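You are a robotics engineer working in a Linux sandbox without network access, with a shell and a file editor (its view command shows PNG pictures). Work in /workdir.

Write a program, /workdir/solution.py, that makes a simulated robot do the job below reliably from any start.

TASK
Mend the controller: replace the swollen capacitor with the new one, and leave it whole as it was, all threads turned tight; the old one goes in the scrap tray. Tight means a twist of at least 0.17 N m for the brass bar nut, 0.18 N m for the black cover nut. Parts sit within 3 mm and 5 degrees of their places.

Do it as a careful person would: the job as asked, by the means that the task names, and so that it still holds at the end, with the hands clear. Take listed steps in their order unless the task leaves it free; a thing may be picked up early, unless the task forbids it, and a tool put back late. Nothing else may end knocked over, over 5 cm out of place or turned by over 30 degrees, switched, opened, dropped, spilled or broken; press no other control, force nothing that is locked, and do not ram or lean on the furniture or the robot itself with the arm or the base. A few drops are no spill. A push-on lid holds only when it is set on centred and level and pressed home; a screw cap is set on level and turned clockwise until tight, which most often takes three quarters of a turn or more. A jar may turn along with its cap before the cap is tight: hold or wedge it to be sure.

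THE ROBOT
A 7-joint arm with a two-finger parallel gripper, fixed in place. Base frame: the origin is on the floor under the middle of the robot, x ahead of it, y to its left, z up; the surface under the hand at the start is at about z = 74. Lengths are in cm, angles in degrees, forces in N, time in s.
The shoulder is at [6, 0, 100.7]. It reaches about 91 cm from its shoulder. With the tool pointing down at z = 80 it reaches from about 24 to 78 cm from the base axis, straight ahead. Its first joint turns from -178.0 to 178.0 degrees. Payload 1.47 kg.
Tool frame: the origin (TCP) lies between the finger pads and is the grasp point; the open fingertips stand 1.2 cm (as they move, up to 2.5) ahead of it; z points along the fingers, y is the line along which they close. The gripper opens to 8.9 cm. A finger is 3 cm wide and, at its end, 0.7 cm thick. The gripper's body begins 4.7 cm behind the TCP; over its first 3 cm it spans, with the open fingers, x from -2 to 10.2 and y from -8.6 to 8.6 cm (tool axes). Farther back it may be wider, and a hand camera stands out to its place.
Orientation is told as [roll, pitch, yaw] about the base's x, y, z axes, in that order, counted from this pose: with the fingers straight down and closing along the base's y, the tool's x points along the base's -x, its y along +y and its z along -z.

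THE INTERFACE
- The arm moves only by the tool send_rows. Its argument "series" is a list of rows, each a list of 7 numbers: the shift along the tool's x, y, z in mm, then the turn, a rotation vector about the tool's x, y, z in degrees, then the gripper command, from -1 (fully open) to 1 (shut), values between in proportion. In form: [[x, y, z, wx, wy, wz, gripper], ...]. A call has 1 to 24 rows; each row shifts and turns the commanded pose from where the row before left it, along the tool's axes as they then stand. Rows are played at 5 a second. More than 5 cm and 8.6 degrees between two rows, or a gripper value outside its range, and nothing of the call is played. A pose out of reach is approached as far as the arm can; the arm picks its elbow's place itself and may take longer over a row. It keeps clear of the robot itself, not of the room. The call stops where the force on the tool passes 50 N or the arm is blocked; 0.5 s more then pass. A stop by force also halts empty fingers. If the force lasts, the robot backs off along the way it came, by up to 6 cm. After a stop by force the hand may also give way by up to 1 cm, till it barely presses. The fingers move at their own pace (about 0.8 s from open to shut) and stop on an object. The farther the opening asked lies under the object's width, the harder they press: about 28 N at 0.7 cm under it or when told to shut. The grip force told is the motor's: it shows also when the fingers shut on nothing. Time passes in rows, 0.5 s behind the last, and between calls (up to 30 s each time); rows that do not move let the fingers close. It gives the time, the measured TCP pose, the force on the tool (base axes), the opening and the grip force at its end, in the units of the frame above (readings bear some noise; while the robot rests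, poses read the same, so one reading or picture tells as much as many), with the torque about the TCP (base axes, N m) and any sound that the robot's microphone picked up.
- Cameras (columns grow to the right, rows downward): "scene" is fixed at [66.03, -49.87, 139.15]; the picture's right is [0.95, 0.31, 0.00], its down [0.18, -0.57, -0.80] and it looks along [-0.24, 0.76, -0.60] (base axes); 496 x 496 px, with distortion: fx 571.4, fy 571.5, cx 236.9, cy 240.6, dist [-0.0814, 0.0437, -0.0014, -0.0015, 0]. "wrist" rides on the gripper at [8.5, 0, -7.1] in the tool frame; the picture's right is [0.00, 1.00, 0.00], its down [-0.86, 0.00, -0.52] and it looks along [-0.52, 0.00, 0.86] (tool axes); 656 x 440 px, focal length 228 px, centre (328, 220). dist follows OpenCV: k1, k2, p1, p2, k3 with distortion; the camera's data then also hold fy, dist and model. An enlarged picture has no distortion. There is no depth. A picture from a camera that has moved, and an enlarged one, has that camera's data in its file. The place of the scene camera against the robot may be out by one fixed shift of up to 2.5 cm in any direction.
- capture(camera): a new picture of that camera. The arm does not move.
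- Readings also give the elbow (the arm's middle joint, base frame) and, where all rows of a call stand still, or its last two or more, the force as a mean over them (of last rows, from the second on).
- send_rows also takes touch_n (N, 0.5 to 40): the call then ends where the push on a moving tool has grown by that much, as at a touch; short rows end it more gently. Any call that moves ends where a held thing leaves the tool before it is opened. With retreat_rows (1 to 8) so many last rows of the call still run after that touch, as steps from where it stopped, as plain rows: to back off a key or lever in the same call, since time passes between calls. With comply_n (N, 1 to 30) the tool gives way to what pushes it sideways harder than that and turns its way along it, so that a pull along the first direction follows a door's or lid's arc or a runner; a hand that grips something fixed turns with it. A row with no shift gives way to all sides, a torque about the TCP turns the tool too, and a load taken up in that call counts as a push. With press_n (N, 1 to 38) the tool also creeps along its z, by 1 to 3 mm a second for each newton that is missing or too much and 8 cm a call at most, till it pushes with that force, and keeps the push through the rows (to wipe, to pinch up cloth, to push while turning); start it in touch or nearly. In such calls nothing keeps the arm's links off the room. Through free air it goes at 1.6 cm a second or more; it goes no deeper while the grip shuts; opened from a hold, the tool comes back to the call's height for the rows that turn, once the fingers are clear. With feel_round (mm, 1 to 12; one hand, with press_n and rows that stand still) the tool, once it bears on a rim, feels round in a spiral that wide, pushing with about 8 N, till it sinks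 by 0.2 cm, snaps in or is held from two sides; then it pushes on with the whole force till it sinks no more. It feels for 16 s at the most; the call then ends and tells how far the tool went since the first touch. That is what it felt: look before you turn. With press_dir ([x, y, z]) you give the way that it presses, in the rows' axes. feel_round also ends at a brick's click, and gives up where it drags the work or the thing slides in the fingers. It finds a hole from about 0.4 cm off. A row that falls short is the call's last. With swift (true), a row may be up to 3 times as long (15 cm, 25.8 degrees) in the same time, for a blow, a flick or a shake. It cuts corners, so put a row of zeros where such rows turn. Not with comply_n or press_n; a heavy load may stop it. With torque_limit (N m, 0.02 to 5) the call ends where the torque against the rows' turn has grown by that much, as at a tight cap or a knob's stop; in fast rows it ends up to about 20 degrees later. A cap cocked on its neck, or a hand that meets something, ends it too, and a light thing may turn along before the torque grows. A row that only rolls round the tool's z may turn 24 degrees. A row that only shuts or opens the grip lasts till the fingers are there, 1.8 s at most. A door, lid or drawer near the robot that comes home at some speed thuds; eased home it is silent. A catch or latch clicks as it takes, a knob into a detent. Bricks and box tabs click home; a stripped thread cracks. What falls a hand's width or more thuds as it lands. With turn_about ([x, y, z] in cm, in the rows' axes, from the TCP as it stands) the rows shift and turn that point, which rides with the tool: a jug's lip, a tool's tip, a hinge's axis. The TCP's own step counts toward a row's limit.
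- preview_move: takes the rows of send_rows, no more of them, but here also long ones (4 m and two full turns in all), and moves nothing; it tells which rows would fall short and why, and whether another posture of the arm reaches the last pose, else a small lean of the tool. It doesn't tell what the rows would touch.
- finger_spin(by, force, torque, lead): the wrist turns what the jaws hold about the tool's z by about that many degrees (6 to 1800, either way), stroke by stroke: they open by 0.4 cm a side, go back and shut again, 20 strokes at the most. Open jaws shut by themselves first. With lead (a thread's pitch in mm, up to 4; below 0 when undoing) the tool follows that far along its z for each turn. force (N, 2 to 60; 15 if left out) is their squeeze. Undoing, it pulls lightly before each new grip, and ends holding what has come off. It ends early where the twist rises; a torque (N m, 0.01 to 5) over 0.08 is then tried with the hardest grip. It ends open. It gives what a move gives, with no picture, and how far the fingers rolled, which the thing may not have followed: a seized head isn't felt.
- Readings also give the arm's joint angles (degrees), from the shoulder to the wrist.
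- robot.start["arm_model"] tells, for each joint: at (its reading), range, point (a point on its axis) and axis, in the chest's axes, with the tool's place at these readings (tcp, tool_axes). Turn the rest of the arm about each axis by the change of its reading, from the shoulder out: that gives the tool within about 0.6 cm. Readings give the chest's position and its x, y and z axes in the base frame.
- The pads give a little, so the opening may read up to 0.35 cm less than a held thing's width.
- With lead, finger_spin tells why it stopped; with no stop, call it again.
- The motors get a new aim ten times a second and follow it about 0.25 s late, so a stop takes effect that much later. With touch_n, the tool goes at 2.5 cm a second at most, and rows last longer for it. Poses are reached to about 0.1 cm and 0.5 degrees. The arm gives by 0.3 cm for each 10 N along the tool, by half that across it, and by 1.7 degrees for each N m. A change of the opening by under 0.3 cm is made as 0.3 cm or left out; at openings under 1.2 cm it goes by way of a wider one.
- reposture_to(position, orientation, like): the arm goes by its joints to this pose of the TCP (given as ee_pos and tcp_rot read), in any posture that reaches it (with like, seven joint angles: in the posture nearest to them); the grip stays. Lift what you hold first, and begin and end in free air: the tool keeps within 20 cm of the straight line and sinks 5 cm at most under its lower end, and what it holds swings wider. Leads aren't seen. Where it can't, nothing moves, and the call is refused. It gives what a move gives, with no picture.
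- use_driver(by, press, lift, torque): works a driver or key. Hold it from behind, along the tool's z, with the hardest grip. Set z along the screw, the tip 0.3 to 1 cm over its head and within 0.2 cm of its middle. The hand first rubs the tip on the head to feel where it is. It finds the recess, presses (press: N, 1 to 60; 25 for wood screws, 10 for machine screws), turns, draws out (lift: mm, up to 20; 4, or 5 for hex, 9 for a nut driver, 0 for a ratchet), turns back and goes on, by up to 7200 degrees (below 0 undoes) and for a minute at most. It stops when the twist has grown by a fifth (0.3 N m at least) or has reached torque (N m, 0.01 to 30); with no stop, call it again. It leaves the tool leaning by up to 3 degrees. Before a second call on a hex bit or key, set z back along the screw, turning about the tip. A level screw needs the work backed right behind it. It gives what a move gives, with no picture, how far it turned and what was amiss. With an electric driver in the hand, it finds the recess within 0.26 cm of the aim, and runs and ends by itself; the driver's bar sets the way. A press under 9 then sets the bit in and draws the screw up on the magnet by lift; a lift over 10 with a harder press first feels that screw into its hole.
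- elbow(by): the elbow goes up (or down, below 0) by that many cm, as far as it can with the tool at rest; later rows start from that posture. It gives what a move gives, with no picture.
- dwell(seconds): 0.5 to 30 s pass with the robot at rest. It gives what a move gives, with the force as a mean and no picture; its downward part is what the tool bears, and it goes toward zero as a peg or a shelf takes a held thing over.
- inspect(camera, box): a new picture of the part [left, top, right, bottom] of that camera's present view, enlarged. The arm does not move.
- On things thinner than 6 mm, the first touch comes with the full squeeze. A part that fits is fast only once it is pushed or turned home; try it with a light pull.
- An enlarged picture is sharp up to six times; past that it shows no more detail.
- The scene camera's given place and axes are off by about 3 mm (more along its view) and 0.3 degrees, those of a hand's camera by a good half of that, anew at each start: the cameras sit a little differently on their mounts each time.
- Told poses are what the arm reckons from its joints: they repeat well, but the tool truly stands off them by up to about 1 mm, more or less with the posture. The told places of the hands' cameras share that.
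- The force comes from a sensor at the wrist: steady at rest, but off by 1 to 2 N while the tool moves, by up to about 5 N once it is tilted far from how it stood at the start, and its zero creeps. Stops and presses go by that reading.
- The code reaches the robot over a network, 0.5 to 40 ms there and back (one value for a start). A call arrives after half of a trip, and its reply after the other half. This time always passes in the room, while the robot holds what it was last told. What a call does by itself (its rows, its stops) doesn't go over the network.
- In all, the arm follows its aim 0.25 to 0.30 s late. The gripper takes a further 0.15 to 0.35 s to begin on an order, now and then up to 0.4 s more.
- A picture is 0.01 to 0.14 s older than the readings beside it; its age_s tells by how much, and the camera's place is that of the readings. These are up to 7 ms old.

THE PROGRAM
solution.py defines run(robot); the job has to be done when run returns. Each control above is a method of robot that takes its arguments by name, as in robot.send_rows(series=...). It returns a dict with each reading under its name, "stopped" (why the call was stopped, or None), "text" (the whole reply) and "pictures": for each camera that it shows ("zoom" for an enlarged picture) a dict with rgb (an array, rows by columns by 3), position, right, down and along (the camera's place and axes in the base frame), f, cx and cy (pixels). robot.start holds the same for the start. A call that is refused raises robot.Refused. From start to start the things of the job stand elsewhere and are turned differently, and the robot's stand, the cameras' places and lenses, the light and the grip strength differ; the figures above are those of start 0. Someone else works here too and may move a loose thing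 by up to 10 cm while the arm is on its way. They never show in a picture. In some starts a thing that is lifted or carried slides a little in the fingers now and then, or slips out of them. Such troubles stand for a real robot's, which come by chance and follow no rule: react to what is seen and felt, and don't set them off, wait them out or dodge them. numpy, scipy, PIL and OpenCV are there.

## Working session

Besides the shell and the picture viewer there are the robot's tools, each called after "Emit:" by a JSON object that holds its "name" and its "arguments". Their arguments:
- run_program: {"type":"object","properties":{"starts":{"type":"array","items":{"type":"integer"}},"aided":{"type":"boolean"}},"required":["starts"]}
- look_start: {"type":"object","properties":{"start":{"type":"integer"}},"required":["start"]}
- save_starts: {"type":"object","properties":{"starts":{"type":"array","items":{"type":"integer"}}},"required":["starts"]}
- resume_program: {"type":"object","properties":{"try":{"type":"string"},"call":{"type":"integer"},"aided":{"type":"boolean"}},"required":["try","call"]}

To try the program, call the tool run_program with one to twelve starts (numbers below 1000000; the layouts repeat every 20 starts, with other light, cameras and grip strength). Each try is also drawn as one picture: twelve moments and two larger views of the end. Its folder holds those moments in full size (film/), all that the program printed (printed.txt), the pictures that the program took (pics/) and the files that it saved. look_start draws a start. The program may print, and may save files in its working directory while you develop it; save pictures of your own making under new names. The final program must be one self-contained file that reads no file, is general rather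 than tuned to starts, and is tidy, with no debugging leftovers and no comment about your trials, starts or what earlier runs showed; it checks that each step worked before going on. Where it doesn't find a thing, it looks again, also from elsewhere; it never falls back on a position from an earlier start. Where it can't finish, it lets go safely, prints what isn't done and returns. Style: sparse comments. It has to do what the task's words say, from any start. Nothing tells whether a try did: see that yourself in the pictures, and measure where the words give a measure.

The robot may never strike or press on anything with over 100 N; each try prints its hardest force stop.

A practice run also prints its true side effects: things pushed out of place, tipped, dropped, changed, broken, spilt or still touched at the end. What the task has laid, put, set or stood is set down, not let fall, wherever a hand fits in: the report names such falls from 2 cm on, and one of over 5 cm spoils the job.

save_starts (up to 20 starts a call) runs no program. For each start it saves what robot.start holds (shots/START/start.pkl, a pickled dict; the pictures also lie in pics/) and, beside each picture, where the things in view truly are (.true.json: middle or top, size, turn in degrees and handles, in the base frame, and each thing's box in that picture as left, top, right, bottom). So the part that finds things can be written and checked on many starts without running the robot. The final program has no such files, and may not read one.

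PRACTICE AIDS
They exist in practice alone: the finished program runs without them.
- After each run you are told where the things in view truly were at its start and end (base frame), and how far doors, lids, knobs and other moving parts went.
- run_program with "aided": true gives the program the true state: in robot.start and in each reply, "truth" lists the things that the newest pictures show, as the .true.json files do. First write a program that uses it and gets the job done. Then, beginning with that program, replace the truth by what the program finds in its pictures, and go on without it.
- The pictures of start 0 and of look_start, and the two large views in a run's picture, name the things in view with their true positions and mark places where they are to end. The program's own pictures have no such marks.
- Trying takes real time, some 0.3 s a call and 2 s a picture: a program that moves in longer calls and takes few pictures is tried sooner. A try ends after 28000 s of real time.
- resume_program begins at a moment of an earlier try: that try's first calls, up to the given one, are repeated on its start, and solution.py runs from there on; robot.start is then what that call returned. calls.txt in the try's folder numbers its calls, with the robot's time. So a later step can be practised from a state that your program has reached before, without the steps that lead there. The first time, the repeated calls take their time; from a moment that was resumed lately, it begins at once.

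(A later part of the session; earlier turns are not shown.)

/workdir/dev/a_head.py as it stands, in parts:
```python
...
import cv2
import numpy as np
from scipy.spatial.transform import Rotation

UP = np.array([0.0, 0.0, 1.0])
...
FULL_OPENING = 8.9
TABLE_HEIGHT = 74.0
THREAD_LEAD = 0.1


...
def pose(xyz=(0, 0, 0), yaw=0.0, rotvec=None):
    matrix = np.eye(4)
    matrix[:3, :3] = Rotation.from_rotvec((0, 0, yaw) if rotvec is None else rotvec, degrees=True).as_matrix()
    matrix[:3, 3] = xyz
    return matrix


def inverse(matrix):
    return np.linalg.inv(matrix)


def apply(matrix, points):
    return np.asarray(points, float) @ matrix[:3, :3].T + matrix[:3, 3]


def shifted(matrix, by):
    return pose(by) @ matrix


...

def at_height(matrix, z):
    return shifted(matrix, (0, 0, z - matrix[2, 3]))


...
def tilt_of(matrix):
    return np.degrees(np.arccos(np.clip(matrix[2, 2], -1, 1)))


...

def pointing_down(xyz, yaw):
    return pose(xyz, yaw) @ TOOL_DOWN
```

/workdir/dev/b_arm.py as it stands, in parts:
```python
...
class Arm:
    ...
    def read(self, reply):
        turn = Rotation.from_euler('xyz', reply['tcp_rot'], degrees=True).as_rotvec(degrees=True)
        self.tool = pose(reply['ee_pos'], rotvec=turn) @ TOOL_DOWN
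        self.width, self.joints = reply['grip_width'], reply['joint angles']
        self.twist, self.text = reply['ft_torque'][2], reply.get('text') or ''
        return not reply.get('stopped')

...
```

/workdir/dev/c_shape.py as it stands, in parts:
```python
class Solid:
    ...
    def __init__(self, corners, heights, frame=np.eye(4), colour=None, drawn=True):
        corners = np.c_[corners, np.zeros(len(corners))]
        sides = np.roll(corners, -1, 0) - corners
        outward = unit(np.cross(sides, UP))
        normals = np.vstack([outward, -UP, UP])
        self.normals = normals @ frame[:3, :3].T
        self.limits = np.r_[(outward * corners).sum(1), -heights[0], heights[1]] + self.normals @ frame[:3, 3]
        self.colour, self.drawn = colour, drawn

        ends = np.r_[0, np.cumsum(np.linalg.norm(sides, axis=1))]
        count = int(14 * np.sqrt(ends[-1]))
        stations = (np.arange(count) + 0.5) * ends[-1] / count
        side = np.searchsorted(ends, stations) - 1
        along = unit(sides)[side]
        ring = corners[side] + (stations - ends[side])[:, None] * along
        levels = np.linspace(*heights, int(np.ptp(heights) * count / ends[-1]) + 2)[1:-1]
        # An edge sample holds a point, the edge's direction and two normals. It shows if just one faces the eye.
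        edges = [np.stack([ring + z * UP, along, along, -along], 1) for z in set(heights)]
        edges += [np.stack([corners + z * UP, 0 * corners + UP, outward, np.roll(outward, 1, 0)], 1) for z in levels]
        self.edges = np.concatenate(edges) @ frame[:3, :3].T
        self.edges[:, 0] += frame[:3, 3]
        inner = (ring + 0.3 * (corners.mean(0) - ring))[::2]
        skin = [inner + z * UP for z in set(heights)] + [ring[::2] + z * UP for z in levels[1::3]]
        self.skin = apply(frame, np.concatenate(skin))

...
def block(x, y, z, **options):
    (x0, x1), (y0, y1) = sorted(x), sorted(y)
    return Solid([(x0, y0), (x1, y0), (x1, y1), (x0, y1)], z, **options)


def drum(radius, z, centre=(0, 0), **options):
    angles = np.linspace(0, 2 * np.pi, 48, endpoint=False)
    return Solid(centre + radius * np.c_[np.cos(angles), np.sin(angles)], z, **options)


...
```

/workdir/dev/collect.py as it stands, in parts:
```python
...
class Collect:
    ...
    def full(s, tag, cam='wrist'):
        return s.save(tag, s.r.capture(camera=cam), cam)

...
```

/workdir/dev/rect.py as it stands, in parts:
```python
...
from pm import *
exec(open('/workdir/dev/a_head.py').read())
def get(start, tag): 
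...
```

View /tmp/m1.png

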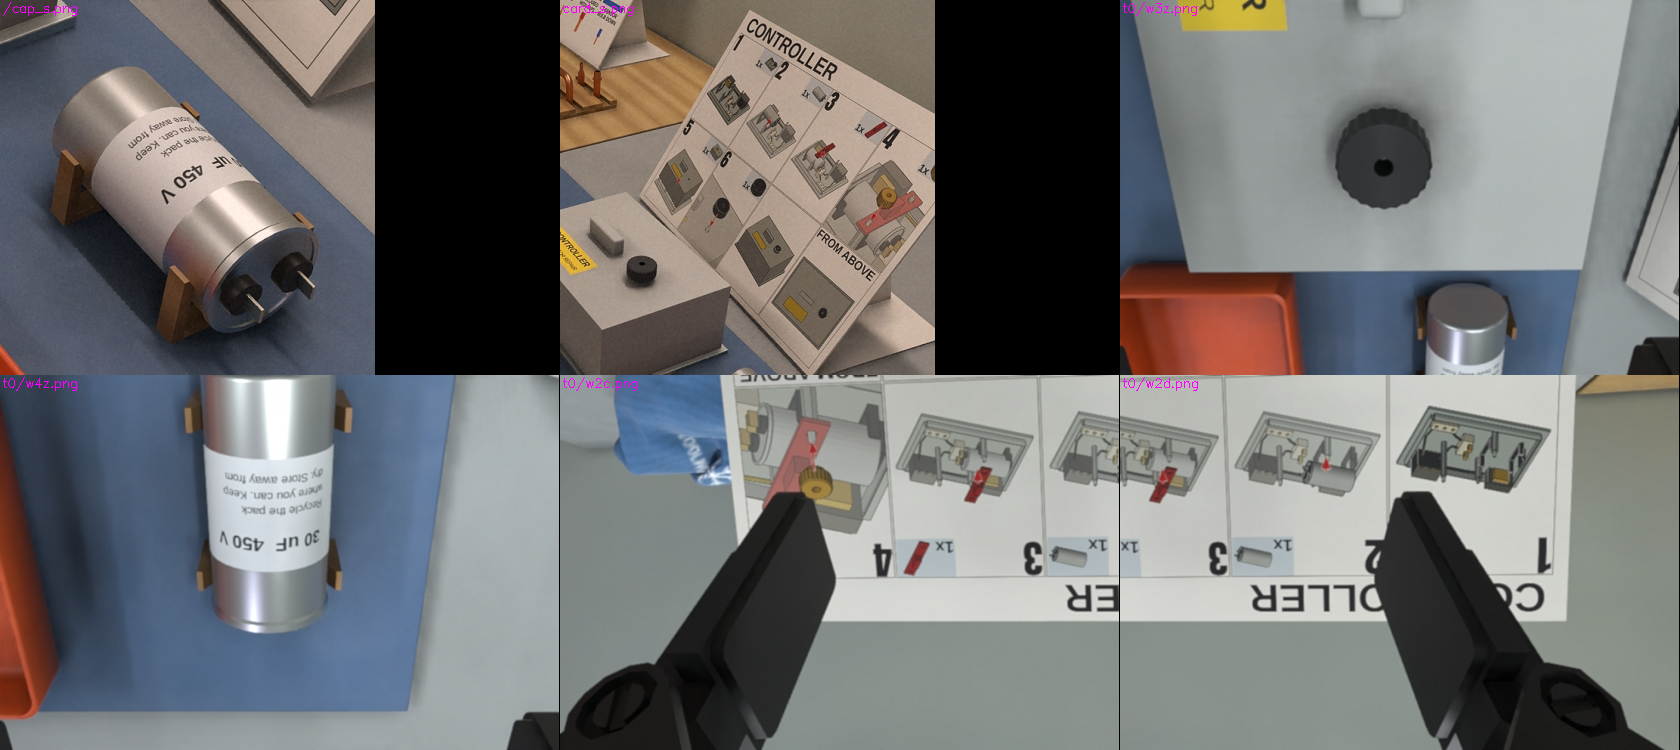

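```bash
cd /workdir; cp dev/d_parts.py dev/old/d_parts_v1.py; cp dev/e_view.py dev/old/e_view_v1.py; cp dev/c_shape.py dev/old/c_shape_v1.py
python - <<'E'
import re
p='/workdir/dev/a_head.py'; s=open(p).read()
s=s.replace("TABLE_HEIGHT = 74.0\nTHREAD_LEAD = 0.1\n","BOARD_HEIGHT = 74.9\nOUTLOOK_HEIGHT = 106.0\nCLEARANCE = 1.5\nTHREAD_LEAD = 0.1\nLEAST_THREAD_TURN = 1300\nTIGHT = 0.22\n")
s=s.replace("import numpy as np\n","import numpy as np\nfrom scipy import ndimage\n")
s=s.replace('''def at_height(''','''def tipped(angle):
    return pose(rotvec=(0, angle, 0))


def at_height(''')
s=s.replace('''def pointing_down(''','''def lattice(x, y, z=(0,)):
    return np.stack(np.meshgrid(x, y, z, indexing='ij'), -1).reshape(-1, 3).astype(float)


def steps(radius, step):
    return step * np.arange(-round(radius / step), round(radius / step) + 1)


def pointing_down(''')
open(p,'w').write(s.rstrip('\n')+'\n')

p='/workdir/dev/c_shape.py'; s=open(p).read()
s=s.replace("        self.colour, self.drawn = colour, drawn\n","        self.corners = apply(frame, np.concatenate([corners + z * UP for z in heights]))\n        self.colour, self.drawn = colour, drawn\n")
s+='''

def surface(solids):
    return np.concatenate([points for solid in solids for points in (solid.corners, solid.edges[:, 0])])


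class Relief:
    """The heights of bodies seen from above, widened by a margin."""

    def __init__(self, bodies, margin):
        heights = np.full((800, 800), BOARD_HEIGHT, np.float32)
        hulls = [apply(place, solid.corners) for solids, place in bodies for solid in solids]
        for hull in sorted(hulls, key=lambda corners: corners[:, 2].max()):
            cv2.fillConvexPoly(heights, cv2.convexHull(self.cells(hull)), hull[:, 2].max())
        self.heights = cv2.dilate(heights, np.ones([2 * round(4 * margin) + 1] * 2, np.uint8))

    @staticmethod
    def cells(points):
        return np.rint(4 * points[..., :2] + 400).astype(np.int32).clip(0, 799)

    def depths(self, points):
        cells = self.cells(points)
        return self.heights[cells[..., 1], cells[..., 0]] - points[..., 2]

    def settle(self, points, place):
        """Raises or lowers a body until it just rests on the relief."""
        return shifted(place, self.depths(apply(place, points)).max() * UP)
'''
open(p,'w').write(s)
E
cat > dev/d_parts.py <<'E'


def nut_solids(radius, height, colour):
    top = height / 2
    return [drum(radius, (0.62 - top, top - 0.15)), drum(radius - 0.09, (top, top)), drum(0.32, (top, top)),
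            drum(0.8, (-top, 0.5 - top)), drum(0.4, (-top, -top)),
            drum(radius - 0.09, (0.5 - top, top), colour=colour, drawn=False)]


def capacitor_solids():
    along_y = pose(rotvec=(-90, 0, 0))
    cups = [drum(0.62, (4.4, 4.9), (x, 0), frame=along_y, colour='black') for x in (-1.1, 1.1)]
    return [*cups, block((-1.2, 1.2), (4.9, 5.7), (0, 0), drawn=False),
            drum(2.26, (-4.4, 4.4), frame=along_y), drum(2.26, (-2, 2), frame=along_y, colour='pale')]


def walls(x, y, thickness, height):
    return [wall for side in (-1, 1) for wall in (
        block((-x, x), (side * y, side * (y - thickness)), (0, height), drawn=False),
        block((side * x, side * (x - thickness)), (-y, y), (0, height), drawn=False))]


def chassis_solids():
    plate = (-11.6, 11.6), (-8.6, 8.6)
    solids = [block(*plate, (0, 0.52), drawn=False), block(*plate, (0.52, 0.52), colour='pale'),
              block((-9.35, -4.65), (4.35, 6.3), (0.5, 4.6)), block((-8.4, -5.6), (3.5, 7.1), (0.5, 4), drawn=False),
              block((4.6, 9.47), (3.05, 6.55), (0.5, 4.7), colour='black'), block((5.05, 9.13), (4.35, 6.25), (4.7, 4.7)),
              block((5.04, 9.84), (-6.62, -4.62), (0.5, 1.9)), block((1.1, 3), (-3.58, 0.58), (0.5, 2.3)),
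              block((-9.07, -8.63), (-2.7, -0.3), (0.5, 3.9)), *walls(10.7, 7.7, 0.3, 2.0)]
    for centre, shoulder, top in ((5.5, 0), 9.3, 10.37), ((-2.2, -5.7), 5.5, 6.67), ((-2.2, 2.7), 5.5, 6.67):
        solids += [drum(0.48, (0.5, shoulder), centre, drawn=False), drum(0.29, (shoulder, top), centre)]
    return solids


def cover_solids():
    return [block((-11, 11), (-8, 8), (0, 9), drawn=False), block((-11, 11), (-8, 8), (9, 9), colour='pale'),
            block((-7.49, 1.49), (-6.48, -3.12), (9, 9), colour='yellow'), drum(0.45, (9, 9), (5.5, 0)),
            block((-5, 1), (-0.7, 0.7), (9, 11.2), drawn=False)]


def bar_solids():
    return [block((-1.1, 1.1), (-5.51, 5.51), (-1, -0.71), colour='red'),
            block((-0.6, 0.6), (-1.5, 1.5), (-0.7, 1), colour='red', drawn=False),
            drum(0.4, (-0.71, -0.71), (0, -4.2)), drum(0.4, (-0.71, -0.71), (0, 4.2))]


def tray_solids():
    return [block((-7.93, 7.93), (-4.92, 4.92), (3.35, 3.35)), *walls(7.9, 4.9, 0.3, 3.35),
            block((-7.6, 7.6), (-4.6, 4.6), (0, 0.4), colour='orange', drawn=False)]


def cradle_solids():
    return [block((x - 0.4, x + 0.4), (y - 0.4, y + 0.4), (-2.6, 0.5)) for x in (-2.8, 2.8) for y in (-2.8, 2.8)]


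def leaflet_solids():
    """Steps that take in the room in which the leaflet leans, behind the controller."""
    return [block((-25, 40), (12.5 + 0.55 * z, 45), (0, z + 5)) for z in range(0, 25, 5)]


def finger_solids(opening):
    tip = np.interp(opening, [0, 2.4, 3.2, 4.5, 6, 7.5, 8.9], [2.45, 2.53, 2.5, 2.36, 2.14, 1.76, 1.25])
    layers = [(1.31, -0.03, 0.09, 4, 0.28), (1.58, 0.09, 0.71, 4, 0.29), (1.28, 0.71, 1.18, 4, 1.73), (1.7, 0.3, 2.6, 7, 3.3)]
    return [block((-x, x), (side * (opening / 2 + inner), side * (opening / 2 + outer)), (tip - back, tip - front),
                  drawn=back == 4) for side in (-1, 1) for x, inner, outer, back, front in layers]


def hand_points(opening):
    palm = lattice(np.linspace(-2, 10.2, 13), np.linspace(-8.6, 8.6, 18), [-4.7])
    return np.vstack([surface(finger_solids(opening))[::2], palm])


class Part:
    """A thing of the job. Attitudes are the angles about its y axis at which it can lie; grasps count from its foot."""

    def __init__(self, name, solids, seat=None, grasps=(), attitudes=(0,), yaws=(0,), parking=(0, 0), stroke=0):
        self.name, self.solids, self.seat, self.grasps = name, solids, seat, grasps
        self.attitudes, self.yaws, self.parking, self.stroke = attitudes, yaws, parking, stroke
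        self.points = surface(solids)
        self.size = np.linalg.norm(self.points[:, :2], axis=1).max()
        self.place, self.state = None, 'parked' if seat is None else 'seated'

    @property
    def attitude(self):
        return min(self.attitudes, key=lambda angle: tilt_of(self.place @ tipped(-angle)))

    @property
    def foot(self):
        return self.place @ inverse(self.stance(self.attitude))

    def stance(self, attitude):
        return shifted(tipped(attitude), -apply(tipped(attitude), self.points)[:, 2].min() * UP)

    def width(self, hold):
        x, y, z = apply(hold, self.points).T
        return np.ptp(y[(abs(x) < 1.6) & (z < 2.6)])


def nut_part(name, solids, seat, parking, stroke):
    yaws = range(0, 360, 30)
    return Part(name, solids, pose(seat), [pointing_down((0, 0, 2.9), yaw) for yaw in yaws],
                attitudes=(0, 90, 180), yaws=yaws, parking=parking, stroke=stroke)


def capacitor_part(name):
    grasps = [pose((0, -0.55, 2.26)) @ tipped(lean) @ pointing_down((0, 0, 1.2), yaw)
              for lean in steps(12, 4) for yaw in (90, -90)]
    return Part(name, capacitor_solids(), pose((-4.05, -1.5, 3.2), -90), grasps,
                attitudes=(0, -30, 30, -60, 60, 90), parking=(15, 4))


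class Kit:
    """The things of the job and what is known of their places."""

    def __init__(self):
        self.chassis = Part('chassis', chassis_solids(), pose())
        self.cover = Part('cover', cover_solids(), pose((0, 0, 0.6)),
                          [pointing_down((-1, 0, 11.9), yaw) for yaw in (0, 180)], parking=(-26, 0))
        self.bar = Part('clamp bar', bar_solids(), pose((-2.2, -1.5, 6.55)),
                        [pointing_down((0, 0, 3.15), yaw) for yaw in (-90, 90)],
                        attitudes=(0, 106, 180), yaws=(0, 180), parking=(-6, -13))
        self.cover_nut = nut_part('cover nut', nut_solids(1.6, 2.0, 'black'), (5.5, 0, 10.6), (15, -1.5), 240)
        self.bar_nut = nut_part('bar nut', nut_solids(1.25, 1.7, 'yellow'), (-2.2, -5.7, 6.7), (5, -13), 84)
        self.old, self.new = capacitor_part('swollen capacitor'), capacitor_part('new capacitor')
        self.new.state = 'parked'
        self.tray = Part('scrap tray', tray_solids())
        self.cradle, self.leaflet = Part('cradle', cradle_solids()), Part('leaflet', leaflet_solids())
        self.parts = list(vars(self).values())

    @property
    def controller(self):
        """The part that shows where the controller stands."""
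        return self.cover if self.cover.state == 'seated' else self.chassis

    def seat(self, part):
        return self.chassis.place @ part.seat

    def note(self, part, place):
        if part is self.controller:
            for other in self.parts:
                if other.state == 'seated':
                    other.place = place @ inverse(part.seat) @ other.seat
        part.place = place

    def bodies(self, *without):
        return [(part.solids, part.place) for part in self.parts if part.place is not None and part not in without]

    def relief(self, *without, margin=0.0):
        return Relief(self.bodies(*without), margin)
E
```

```text
(no output)
```

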